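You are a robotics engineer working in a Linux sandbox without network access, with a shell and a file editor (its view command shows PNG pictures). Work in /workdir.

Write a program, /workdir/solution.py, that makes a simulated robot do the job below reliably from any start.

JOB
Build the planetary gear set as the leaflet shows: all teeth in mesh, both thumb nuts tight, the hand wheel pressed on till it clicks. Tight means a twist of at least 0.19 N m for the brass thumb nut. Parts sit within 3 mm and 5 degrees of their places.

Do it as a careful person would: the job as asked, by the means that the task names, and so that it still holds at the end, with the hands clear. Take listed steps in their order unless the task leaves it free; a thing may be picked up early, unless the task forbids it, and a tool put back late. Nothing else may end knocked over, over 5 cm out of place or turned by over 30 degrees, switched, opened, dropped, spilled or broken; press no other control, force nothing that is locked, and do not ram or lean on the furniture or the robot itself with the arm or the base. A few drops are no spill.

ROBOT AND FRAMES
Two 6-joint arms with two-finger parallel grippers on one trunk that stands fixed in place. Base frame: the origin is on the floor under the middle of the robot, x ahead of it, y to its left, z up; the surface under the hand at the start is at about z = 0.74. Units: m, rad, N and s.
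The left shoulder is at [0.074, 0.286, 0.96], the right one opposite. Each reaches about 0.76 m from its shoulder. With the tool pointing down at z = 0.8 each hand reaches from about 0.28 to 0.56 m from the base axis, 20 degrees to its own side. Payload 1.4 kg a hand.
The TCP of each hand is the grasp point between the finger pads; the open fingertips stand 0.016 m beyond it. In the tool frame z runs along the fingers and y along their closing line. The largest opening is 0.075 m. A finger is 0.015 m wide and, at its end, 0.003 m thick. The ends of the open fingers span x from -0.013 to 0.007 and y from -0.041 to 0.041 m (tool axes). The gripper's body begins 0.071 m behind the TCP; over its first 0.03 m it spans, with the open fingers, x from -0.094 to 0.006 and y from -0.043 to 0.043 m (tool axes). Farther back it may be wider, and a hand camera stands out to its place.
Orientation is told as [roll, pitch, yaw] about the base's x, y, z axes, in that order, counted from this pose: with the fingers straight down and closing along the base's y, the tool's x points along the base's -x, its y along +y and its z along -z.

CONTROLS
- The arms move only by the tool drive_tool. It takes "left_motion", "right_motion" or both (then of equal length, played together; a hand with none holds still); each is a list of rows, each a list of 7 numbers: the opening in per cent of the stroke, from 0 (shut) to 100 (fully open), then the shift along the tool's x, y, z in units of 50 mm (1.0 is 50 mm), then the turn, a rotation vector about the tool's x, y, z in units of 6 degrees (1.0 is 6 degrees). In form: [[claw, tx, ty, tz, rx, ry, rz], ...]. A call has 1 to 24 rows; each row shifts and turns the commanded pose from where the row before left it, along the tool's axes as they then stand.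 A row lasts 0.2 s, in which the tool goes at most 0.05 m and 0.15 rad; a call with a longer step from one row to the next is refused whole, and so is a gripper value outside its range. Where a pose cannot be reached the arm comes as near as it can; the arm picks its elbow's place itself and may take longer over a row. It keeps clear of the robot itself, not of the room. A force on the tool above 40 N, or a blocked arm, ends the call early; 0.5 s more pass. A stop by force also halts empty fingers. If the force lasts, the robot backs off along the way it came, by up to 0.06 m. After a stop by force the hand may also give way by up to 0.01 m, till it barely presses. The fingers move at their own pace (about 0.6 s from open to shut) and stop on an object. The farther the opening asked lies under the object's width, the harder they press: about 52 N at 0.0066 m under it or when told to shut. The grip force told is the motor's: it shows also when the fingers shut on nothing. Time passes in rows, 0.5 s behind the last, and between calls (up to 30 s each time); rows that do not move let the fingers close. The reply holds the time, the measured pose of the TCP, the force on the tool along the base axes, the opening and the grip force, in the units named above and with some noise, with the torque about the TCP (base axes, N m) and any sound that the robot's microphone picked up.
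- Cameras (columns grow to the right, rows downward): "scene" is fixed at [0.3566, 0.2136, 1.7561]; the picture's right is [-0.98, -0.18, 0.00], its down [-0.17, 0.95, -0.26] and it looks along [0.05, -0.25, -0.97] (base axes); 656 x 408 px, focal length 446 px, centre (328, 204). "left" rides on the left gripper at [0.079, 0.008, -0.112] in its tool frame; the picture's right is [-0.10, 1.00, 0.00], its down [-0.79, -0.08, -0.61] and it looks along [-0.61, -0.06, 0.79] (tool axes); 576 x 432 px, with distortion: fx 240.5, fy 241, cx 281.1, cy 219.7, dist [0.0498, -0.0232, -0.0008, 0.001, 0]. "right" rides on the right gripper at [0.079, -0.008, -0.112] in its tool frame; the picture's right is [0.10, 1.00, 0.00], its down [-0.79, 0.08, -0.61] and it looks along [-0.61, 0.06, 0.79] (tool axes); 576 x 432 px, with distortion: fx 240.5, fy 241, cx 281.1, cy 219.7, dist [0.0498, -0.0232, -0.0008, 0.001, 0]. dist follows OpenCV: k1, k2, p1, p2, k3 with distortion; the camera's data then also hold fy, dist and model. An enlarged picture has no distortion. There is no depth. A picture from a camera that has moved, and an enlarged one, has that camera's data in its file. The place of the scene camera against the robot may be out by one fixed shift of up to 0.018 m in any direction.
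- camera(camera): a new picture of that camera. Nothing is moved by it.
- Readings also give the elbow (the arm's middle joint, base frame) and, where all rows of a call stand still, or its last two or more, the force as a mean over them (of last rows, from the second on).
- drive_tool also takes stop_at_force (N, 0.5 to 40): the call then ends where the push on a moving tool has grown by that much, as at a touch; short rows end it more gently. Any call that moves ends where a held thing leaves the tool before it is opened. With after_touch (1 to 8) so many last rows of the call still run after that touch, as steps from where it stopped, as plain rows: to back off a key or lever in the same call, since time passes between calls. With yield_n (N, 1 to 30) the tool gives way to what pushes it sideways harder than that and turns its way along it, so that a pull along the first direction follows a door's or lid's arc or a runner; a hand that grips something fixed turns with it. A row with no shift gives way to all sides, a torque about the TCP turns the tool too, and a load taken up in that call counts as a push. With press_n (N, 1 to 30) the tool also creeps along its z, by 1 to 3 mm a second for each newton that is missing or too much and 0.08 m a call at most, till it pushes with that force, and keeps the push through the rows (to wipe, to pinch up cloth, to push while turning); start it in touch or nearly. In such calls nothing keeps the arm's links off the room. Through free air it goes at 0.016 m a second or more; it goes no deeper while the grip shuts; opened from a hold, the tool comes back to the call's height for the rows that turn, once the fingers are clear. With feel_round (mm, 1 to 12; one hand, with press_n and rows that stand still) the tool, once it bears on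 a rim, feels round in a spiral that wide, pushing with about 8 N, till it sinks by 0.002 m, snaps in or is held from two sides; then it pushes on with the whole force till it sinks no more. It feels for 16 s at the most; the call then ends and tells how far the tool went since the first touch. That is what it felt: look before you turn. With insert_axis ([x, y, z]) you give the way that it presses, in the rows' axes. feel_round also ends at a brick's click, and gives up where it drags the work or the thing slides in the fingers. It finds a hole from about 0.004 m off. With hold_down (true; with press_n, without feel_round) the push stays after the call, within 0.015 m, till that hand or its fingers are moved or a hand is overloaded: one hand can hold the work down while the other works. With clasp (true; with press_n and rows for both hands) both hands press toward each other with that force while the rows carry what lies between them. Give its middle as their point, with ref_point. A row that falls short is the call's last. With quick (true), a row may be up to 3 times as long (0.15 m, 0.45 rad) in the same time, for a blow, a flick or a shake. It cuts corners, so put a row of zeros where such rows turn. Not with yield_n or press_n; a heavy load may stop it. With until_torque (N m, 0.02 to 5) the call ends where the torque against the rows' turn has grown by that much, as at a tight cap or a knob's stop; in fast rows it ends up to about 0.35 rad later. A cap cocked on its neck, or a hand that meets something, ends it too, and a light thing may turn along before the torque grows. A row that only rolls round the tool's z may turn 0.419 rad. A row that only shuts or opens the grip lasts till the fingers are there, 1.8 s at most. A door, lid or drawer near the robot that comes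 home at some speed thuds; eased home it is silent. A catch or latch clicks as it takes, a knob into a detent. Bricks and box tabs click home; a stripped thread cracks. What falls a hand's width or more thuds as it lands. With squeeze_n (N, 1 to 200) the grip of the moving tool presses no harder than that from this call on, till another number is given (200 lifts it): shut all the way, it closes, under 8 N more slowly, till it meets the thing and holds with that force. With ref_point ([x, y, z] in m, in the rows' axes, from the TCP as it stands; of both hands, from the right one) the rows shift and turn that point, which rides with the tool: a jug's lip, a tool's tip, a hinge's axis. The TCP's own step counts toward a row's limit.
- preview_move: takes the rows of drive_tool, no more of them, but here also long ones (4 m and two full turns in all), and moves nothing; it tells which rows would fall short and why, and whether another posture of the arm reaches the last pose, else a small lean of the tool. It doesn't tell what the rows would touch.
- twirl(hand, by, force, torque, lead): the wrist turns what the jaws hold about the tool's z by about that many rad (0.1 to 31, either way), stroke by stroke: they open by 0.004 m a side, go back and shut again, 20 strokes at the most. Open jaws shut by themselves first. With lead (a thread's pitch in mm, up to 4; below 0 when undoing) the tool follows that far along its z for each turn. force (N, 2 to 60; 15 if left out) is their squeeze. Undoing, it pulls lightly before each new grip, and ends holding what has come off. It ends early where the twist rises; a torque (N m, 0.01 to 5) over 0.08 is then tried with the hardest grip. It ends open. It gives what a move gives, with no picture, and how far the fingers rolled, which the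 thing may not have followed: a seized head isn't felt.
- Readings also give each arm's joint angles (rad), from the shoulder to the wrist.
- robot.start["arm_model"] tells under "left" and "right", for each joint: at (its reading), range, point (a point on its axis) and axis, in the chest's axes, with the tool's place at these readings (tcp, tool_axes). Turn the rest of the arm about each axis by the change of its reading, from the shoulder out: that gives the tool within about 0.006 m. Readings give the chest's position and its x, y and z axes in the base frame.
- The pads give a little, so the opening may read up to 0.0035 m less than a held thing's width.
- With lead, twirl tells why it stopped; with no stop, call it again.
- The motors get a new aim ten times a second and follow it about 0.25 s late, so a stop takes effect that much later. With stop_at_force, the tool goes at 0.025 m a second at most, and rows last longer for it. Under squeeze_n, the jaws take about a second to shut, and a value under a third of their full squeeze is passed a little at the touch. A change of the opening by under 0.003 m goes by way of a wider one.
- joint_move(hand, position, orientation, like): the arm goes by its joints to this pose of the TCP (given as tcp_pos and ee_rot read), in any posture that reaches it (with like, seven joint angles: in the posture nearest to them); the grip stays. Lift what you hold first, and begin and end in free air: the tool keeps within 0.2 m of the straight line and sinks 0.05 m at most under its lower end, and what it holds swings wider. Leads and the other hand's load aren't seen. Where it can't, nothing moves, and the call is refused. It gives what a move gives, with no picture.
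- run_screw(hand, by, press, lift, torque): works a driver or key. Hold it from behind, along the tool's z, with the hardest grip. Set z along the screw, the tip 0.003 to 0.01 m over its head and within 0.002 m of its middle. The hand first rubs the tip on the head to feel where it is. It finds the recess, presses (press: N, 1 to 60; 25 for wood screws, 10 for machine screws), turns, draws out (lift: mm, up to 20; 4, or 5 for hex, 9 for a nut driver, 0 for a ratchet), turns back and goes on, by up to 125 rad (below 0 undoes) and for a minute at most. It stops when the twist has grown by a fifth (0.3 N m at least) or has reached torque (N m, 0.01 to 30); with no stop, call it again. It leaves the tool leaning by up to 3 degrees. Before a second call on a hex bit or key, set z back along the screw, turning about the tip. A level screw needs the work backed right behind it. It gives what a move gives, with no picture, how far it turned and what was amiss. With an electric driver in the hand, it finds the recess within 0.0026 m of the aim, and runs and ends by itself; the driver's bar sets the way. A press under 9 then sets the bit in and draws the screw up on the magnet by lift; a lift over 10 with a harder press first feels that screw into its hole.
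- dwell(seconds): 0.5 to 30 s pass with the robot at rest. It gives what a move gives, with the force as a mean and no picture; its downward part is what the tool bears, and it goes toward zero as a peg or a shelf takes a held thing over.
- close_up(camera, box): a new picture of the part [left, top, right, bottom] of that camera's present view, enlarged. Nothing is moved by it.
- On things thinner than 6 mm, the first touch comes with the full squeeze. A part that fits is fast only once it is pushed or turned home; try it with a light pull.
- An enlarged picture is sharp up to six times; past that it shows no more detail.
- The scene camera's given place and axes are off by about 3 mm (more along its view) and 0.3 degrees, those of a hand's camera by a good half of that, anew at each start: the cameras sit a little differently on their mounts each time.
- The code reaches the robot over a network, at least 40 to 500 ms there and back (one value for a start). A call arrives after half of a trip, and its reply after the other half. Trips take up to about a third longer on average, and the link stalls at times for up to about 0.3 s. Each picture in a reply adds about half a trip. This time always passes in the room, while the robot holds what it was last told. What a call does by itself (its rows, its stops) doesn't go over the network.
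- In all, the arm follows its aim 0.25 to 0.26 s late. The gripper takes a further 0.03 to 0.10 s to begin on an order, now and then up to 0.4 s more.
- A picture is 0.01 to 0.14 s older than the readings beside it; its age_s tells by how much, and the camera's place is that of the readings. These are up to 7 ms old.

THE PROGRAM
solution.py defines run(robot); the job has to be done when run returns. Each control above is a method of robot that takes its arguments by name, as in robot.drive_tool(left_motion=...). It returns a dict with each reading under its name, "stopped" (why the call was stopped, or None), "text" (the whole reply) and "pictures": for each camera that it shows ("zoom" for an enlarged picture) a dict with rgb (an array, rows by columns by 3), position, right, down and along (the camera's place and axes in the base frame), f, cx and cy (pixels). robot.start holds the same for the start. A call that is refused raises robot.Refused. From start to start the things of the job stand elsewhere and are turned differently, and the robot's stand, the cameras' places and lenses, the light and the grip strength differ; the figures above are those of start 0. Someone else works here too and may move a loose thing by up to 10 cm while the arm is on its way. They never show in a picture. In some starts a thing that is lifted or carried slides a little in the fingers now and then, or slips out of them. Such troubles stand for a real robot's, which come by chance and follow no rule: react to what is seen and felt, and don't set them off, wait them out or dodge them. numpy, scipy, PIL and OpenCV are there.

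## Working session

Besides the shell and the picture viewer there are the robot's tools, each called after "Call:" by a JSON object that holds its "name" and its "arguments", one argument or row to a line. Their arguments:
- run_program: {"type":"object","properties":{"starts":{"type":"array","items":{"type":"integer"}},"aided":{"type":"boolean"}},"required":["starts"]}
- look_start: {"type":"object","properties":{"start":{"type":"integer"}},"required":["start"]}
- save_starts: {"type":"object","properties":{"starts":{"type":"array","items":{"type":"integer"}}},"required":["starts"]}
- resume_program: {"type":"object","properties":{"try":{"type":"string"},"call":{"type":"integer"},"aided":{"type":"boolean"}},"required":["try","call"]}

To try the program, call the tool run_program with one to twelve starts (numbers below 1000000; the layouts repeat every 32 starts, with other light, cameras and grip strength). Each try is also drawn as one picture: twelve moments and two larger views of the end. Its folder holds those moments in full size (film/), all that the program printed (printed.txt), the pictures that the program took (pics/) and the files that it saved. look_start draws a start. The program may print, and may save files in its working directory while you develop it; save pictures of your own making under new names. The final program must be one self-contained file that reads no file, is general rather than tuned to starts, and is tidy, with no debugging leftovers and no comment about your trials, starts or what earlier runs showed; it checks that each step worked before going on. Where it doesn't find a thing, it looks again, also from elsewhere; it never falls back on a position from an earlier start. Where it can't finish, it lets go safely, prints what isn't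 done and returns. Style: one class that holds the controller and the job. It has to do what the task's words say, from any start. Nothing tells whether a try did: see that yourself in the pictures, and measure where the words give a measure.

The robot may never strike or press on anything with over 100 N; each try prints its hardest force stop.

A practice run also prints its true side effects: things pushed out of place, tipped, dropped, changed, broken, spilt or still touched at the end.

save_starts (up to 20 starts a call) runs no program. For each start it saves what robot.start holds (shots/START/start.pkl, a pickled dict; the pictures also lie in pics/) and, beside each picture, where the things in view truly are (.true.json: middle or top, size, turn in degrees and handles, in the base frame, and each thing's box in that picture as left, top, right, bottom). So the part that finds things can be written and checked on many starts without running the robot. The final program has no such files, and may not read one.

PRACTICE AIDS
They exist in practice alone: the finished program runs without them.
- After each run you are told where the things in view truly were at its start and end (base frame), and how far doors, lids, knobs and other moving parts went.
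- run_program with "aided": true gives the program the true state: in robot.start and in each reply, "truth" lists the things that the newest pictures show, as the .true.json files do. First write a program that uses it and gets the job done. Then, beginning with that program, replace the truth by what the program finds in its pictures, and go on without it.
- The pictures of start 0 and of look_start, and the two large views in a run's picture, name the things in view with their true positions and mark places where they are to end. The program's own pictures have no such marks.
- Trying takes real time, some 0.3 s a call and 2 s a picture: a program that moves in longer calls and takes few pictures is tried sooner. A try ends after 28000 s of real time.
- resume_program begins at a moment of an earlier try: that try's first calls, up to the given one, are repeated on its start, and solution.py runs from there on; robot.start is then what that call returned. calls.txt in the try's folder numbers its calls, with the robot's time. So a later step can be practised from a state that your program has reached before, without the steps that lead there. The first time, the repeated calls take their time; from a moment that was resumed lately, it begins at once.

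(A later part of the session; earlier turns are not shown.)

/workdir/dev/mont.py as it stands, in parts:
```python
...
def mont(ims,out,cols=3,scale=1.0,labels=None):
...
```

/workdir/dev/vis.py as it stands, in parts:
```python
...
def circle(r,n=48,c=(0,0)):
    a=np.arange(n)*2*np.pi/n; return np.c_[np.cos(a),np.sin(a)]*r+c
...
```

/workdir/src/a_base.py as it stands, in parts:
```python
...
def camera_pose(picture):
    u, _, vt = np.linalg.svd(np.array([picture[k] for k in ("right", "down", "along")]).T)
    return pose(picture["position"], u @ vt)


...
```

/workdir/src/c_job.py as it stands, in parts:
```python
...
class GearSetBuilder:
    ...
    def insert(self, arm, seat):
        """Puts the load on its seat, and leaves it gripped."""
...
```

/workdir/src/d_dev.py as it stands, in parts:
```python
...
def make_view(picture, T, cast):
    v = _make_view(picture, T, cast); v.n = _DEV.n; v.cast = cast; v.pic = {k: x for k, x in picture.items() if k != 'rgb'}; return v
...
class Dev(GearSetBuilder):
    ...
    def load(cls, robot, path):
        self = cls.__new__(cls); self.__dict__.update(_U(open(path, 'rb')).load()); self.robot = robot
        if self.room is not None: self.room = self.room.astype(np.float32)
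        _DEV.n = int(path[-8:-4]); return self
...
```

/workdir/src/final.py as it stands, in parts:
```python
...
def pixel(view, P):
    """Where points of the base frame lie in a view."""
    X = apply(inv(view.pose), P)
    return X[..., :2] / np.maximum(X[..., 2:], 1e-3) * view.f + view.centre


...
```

View /workdir/pics/m.png

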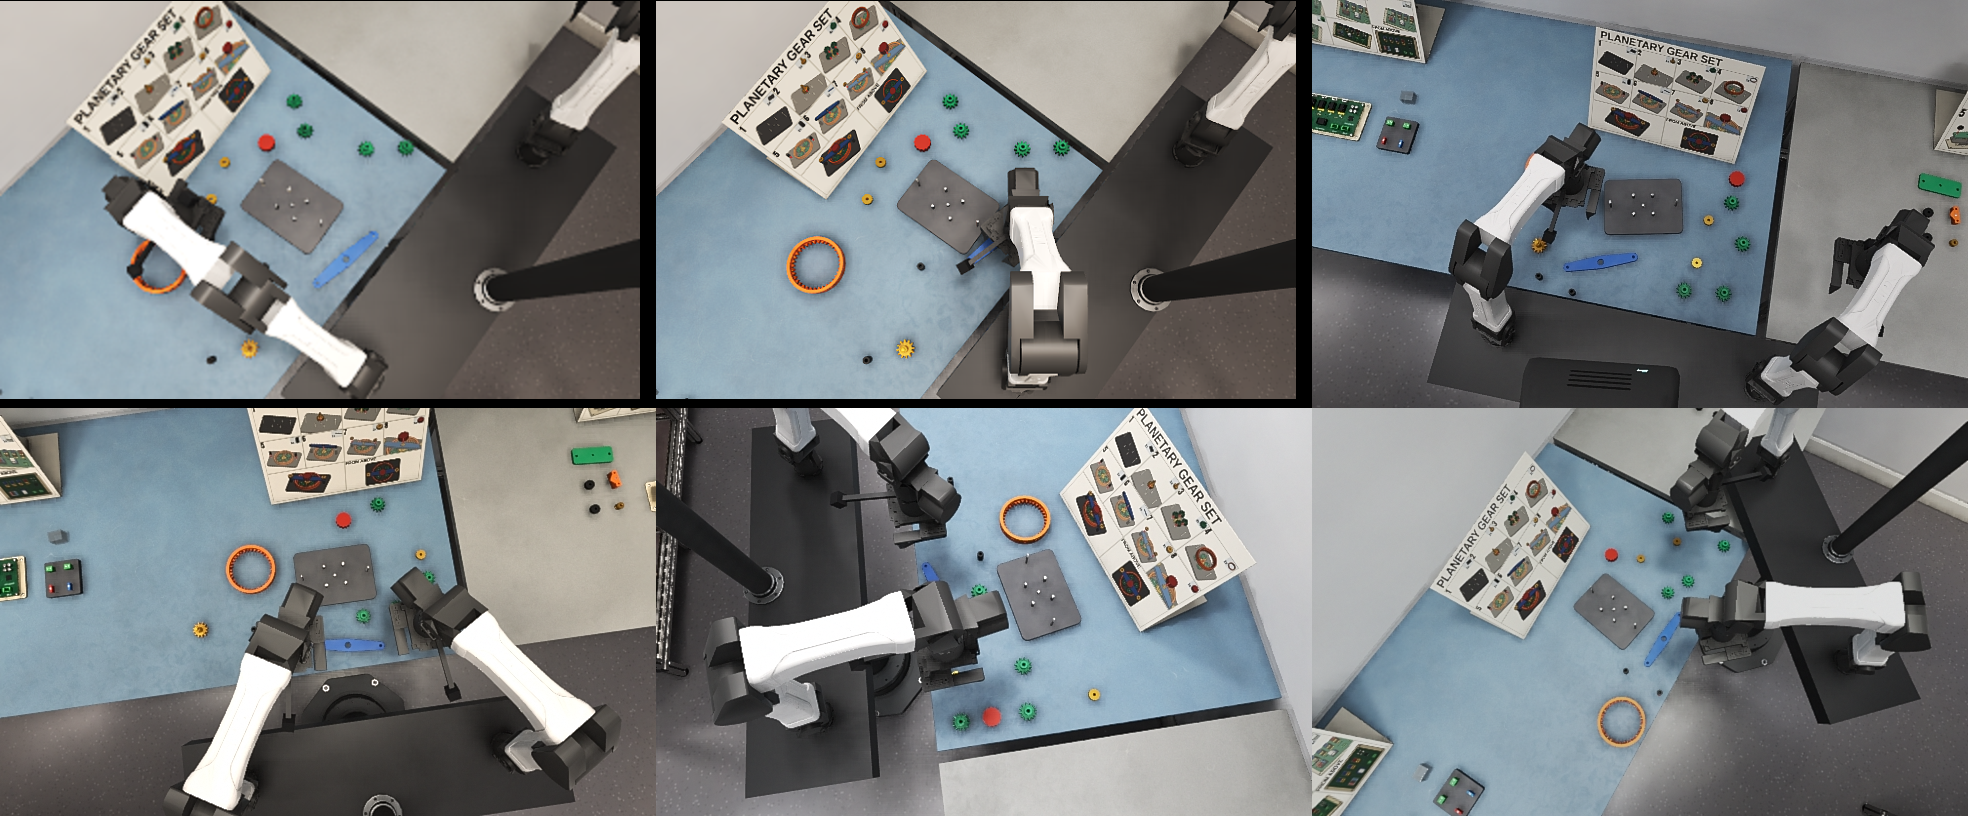

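```bash
cd /workdir; python3 - <<'E'
import sys; sys.path.insert(0,'dev')
from plan import *
np.set_printoptions(precision=3)
def ray(s,u,v):
    p=pickle.load(open(f'/workdir/shots/{s}/start.pkl','rb'))['pictures']['scene']; T=camera_pose(p)
    d=T[:3,:3]@[(u-p['cx'])/p['f'],(v-p['cy'])/p['f'],1]; return T[:3,3],d/np.linalg.norm(d)
def at(s,u,v,z):
    o,d=ray(s,u,v); return o+d*(z-o[2])/d[2]
for z in (0.86,0.88,0.9,0.92):
    print(z,'5 FR',at(5,217,370,z),'5 FRbottom',at(5,223,369,z),'5 FL',at(5,170,17,z),'9 FL',at(9,508,316,z),'7 FL',at(7,144,270,z),'10 FL',at(10,186,333,z))
E
```

```text
0.86 5 FR [ 0.157 -0.428  0.86 ] 5 FRbottom [ 0.169 -0.428  0.86 ] 5 FL [0.099 0.432 0.86 ] 9 FL [0.18  0.432 0.86 ] 7 FL [0.184 0.45  0.86 ] 10 FL [0.171 0.429 0.86 ]
0.88 5 FR [ 0.162 -0.428  0.88 ] 5 FRbottom [ 0.173 -0.428  0.88 ] 5 FL [0.105 0.414 0.88 ] 9 FL [0.189 0.429 0.88 ] 7 FL [0.181 0.443 0.88 ] 10 FL [0.174 0.422 0.88 ]
0.9 5 FR [ 0.166 -0.428  0.9  ] 5 FRbottom [ 0.178 -0.428  0.9  ] 5 FL [0.111 0.395 0.9  ] 9 FL [0.199 0.426 0.9  ] 7 FL [0.179 0.436 0.9  ] 10 FL [0.177 0.414 0.9  ]
0.92 5 FR [ 0.171 -0.428  0.92 ] 5 FRbottom [ 0.182 -0.428  0.92 ] 5 FL [0.117 0.376 0.92 ] 9 FL [0.209 0.423 0.92 ] 7 FL [0.176 0.428 0.92 ] 10 FL [0.18  0.407 0.92 ]
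```

```bash
cd /workdir; cat > dev/stand.py <<'E'
import sys; sys.path.insert(0,'dev')
from plan import *
xf,xb,w,z0,z1=map(float,sys.argv[1:6])
ims=[];L=[0,3,5,7,9,10,12,4]
for s in L:
    p=pickle.load(open(f'/workdir/shots/{s}/start.pkl','rb'))['pictures']['scene']; v=make_view(p,camera_pose(p),0)
    im=cv2.cvtColor(p['rgb'],cv2.COLOR_RGB2BGR); im=np.uint8(255*(im/255.)**0.55); im=cv2.resize(im,None,fx=1.4,fy=1.4,interpolation=cv2.INTER_CUBIC)
    for z,c in((z1,(0,255,0)),(z0,(0,0,255))):
        for A,B in(([xf,-w],[xf,w]),([xf,w],[xb,w]),([xf,-w],[xb,-w])):
            P=np.c_[np.linspace(A,B,30),np.full(30,z)]
            for q in pixel(v,P): cv2.circle(im,tuple(np.int32((q+0.5)*1.4)),1,c,-1)
    ims.append(im)
mont(ims[:4],'pics/m.png',2,1.0,L[:4]);mont(ims[4:],'pics/m2.png',2,1.0,L[4:])
E
python3 dev/stand.py 0.175 -0.08 0.43 0.85 0.875
```

```text
(no output)
```

View /workdir/pics/m.png

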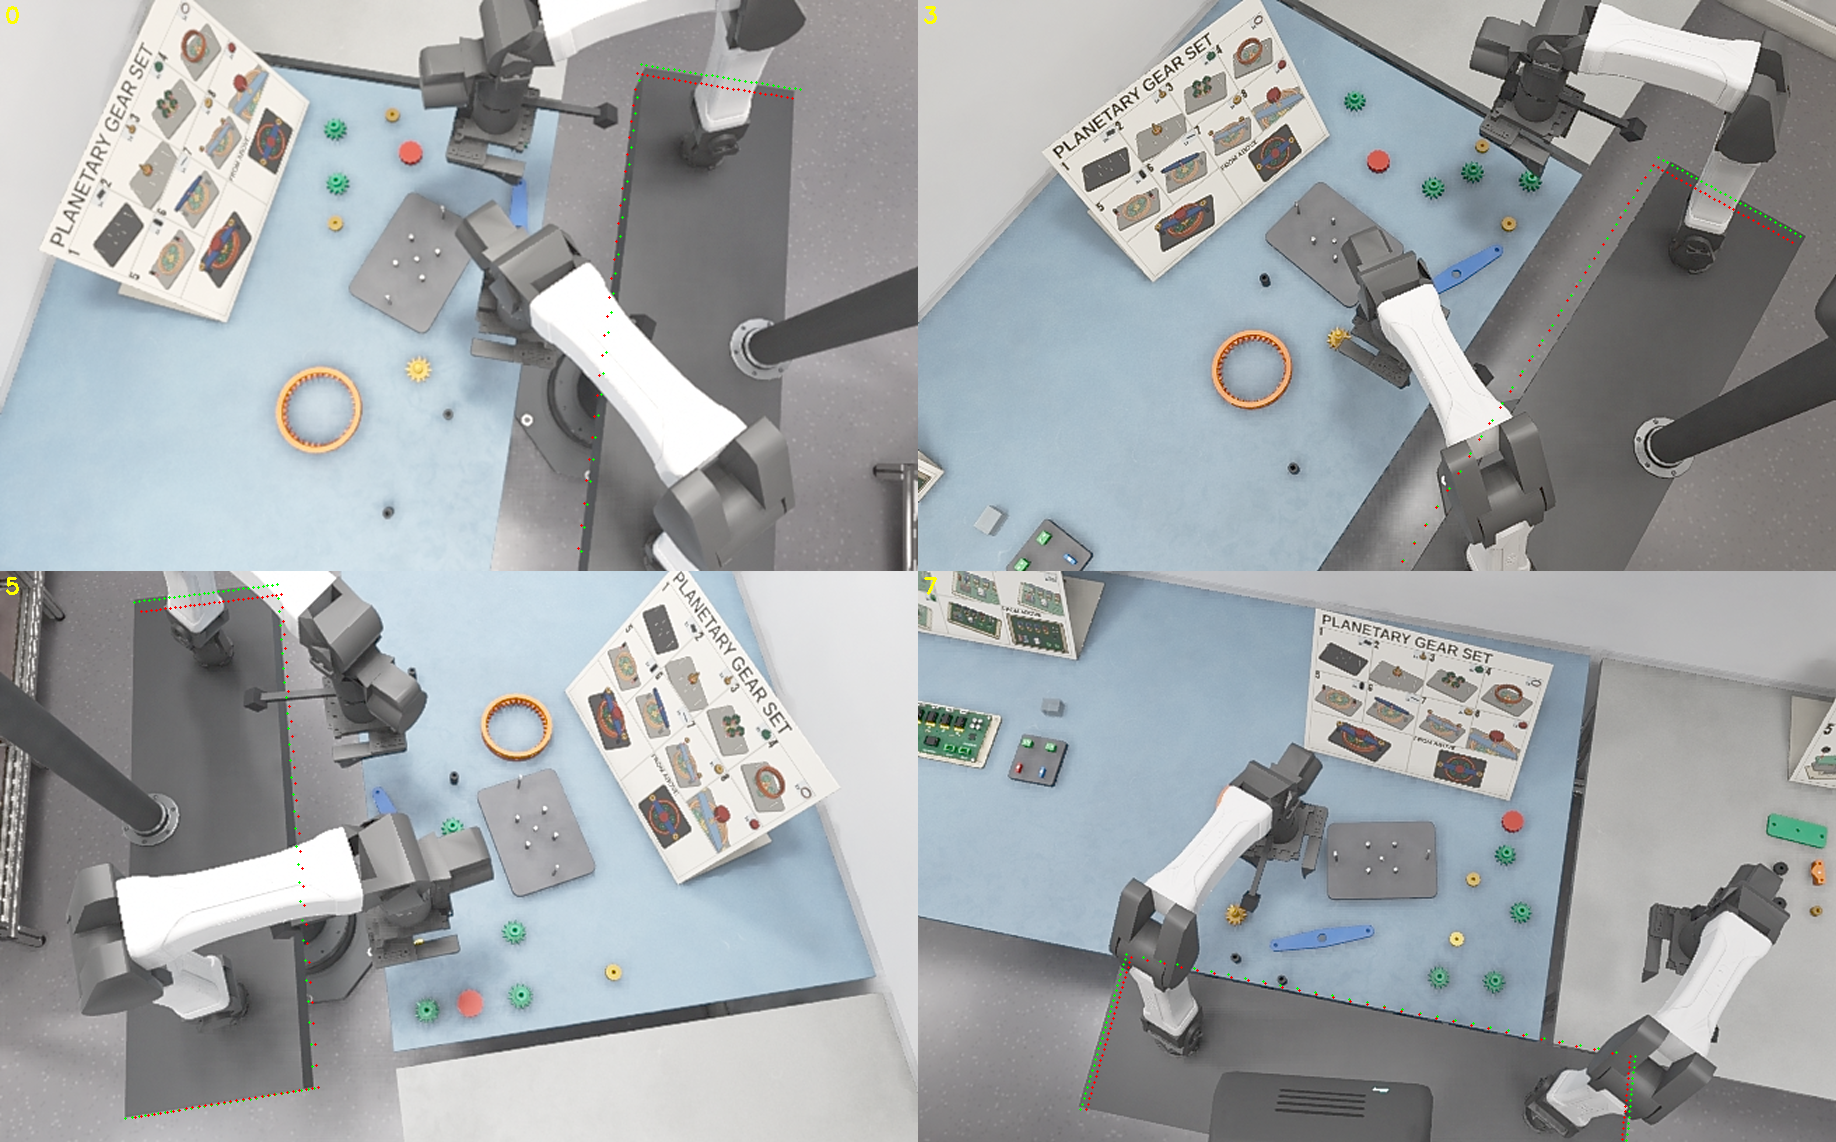

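View /workdir/pics/m2.png

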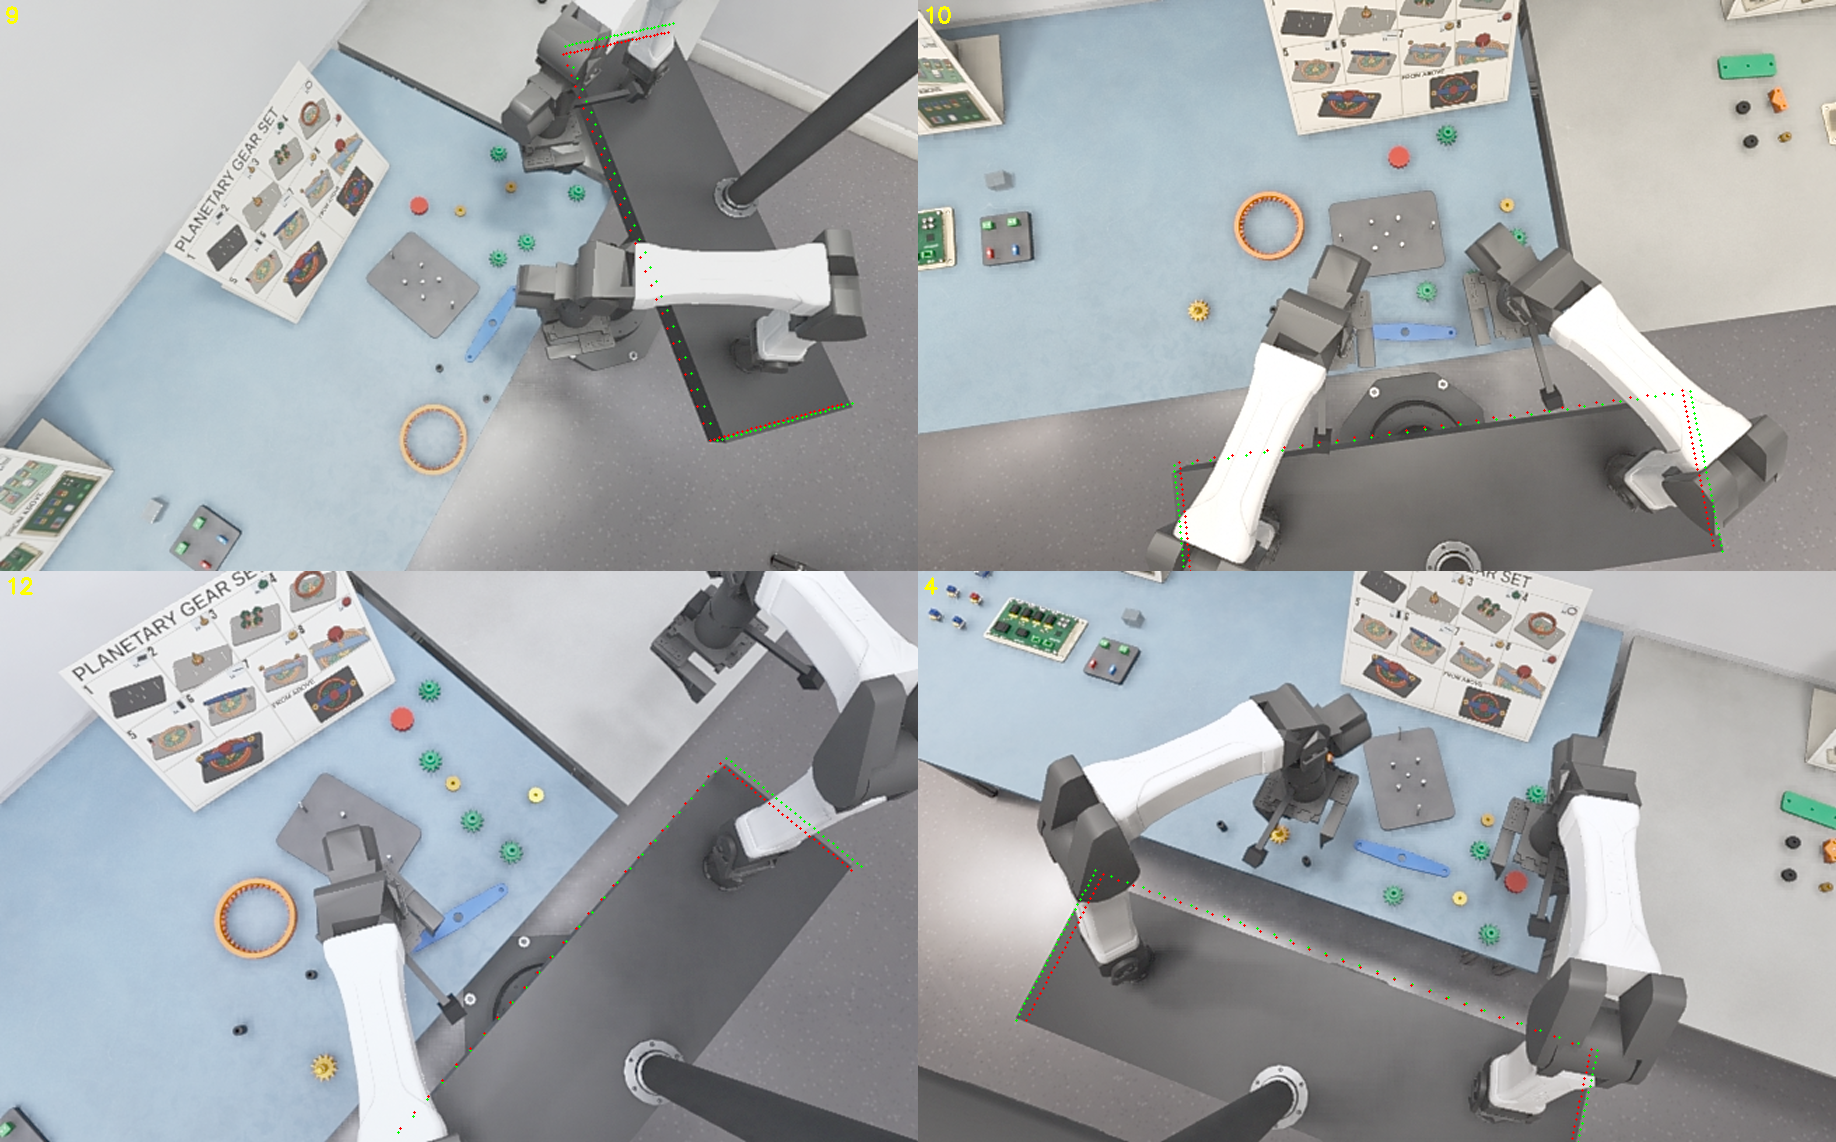

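```bash
cd /workdir; for r in 12 13 14 15 16 17 18; do echo $r $(wc -l < runs/0${r}_start0/calls.txt) $(tail -1 runs/0${r}_start0/calls.txt | cut -c1-100); done; sed -n 150,215p runs/018_start0/calls.txt | cut -c1-130; tail -40 runs/018_start0/calls.txt | cut -c1-130
```

```text
12 518 518 715.6 s drive_tool
13 559 559 757.3 s close_up
14 616 616 848.8 s drive_tool
15 664 664 968.1 s close_up
16 684 684 997.1 s drive_tool
17 112 112 198.0 s close_up
18 695 695 1009.4 s drive_tool
150 249.1 s drive_tool
151 249.1 s close_up
152 249.3 s close_up
153 251.4 s drive_tool
154 252.1 s drive_tool
155 252.9 s drive_tool
156 253.6 s drive_tool
157 253.7 s close_up
158 253.9 s close_up
159 255.4 s drive_tool
160 256.1 s drive_tool
161 256.9 s drive_tool
162 256.9 s close_up
163 257.1 s close_up
164 258.5 s drive_tool
165 258.6 s close_up
166 258.8 s close_up
167 260.9 s drive_tool
168 264.1 s drive_tool
169 265.4 s drive_tool
170 268.6 s drive_tool
171 269.9 s drive_tool
172 273.2 s drive_tool
173 274.1 s drive_tool
174 274.9 s drive_tool
175 276.0 s drive_tool
176 277.8 s drive_tool
177 277.9 s close_up
178 278.5 s close_up
179 284.0 s drive_tool
180 285.0 s drive_tool
181 285.1 s close_up
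182 285.2 s close_up
183 285.3 s close_up
184 291.0 s drive_tool
185 291.1 s close_up
186 292.8 s drive_tool
187 294.1 s drive_tool
188 294.2 s close_up
189 295.3 s drive_tool
190 296.5 s drive_tool
191 298.1 s drive_tool
192 298.1 s close_up
193 302.0 s drive_tool
194 302.1 s close_up
195 302.3 s close_up
196 304.3 s drive_tool
197 305.0 s drive_tool
198 305.8 s drive_tool
199 306.5 s drive_tool
200 306.6 s close_up
201 306.9 s close_up
202 308.4 s drive_tool
203 309.1 s drive_tool
204 309.2 s close_up
205 309.4 s close_up
206 311.6 s drive_tool
207 313.2 s drive_tool
208 314.7 s drive_tool
209 315.7 s drive_tool
210 316.5 s drive_tool
211 317.6 s drive_tool
212 319.4 s drive_tool
213 319.4 s close_up
214 320.2 s close_up
215 325.7 s drive_tool
656 962.0 s drive_tool
657 962.1 s close_up
658 963.5 s drive_tool
659 965.1 s drive_tool
660 965.2 s close_up
661 966.5 s drive_tool
662 967.2 s drive_tool
663 968.0 s drive_tool
664 969.6 s drive_tool
665 971.2 s drive_tool
666 971.2 s close_up
667 976.3 s drive_tool
668 976.4 s close_up
669 976.5 s close_up
670 978.3 s drive_tool
671 979.1 s drive_tool
672 979.8 s drive_tool
673 980.6 s drive_tool
674 980.6 s close_up
675 980.8 s close_up
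676 982.7 s drive_tool
677 983.8 s drive_tool
678 985.0 s drive_tool
679 986.1 s drive_tool
680 987.3 s drive_tool
681 988.6 s drive_tool
682 990.4 s drive_tool
683 991.8 s drive_tool
684 993.1 s drive_tool
685 994.7 s drive_tool
686 996.2 s drive_tool
687 997.8 s drive_tool
688 999.3 s drive_tool
689 1001.1 s drive_tool
690 1004.9 s drive_tool
691 1004.9 s close_up
692 1006.2 s drive_tool
693 1006.9 s drive_tool
694 1008.1 s drive_tool
695 1009.4 s drive_tool
```

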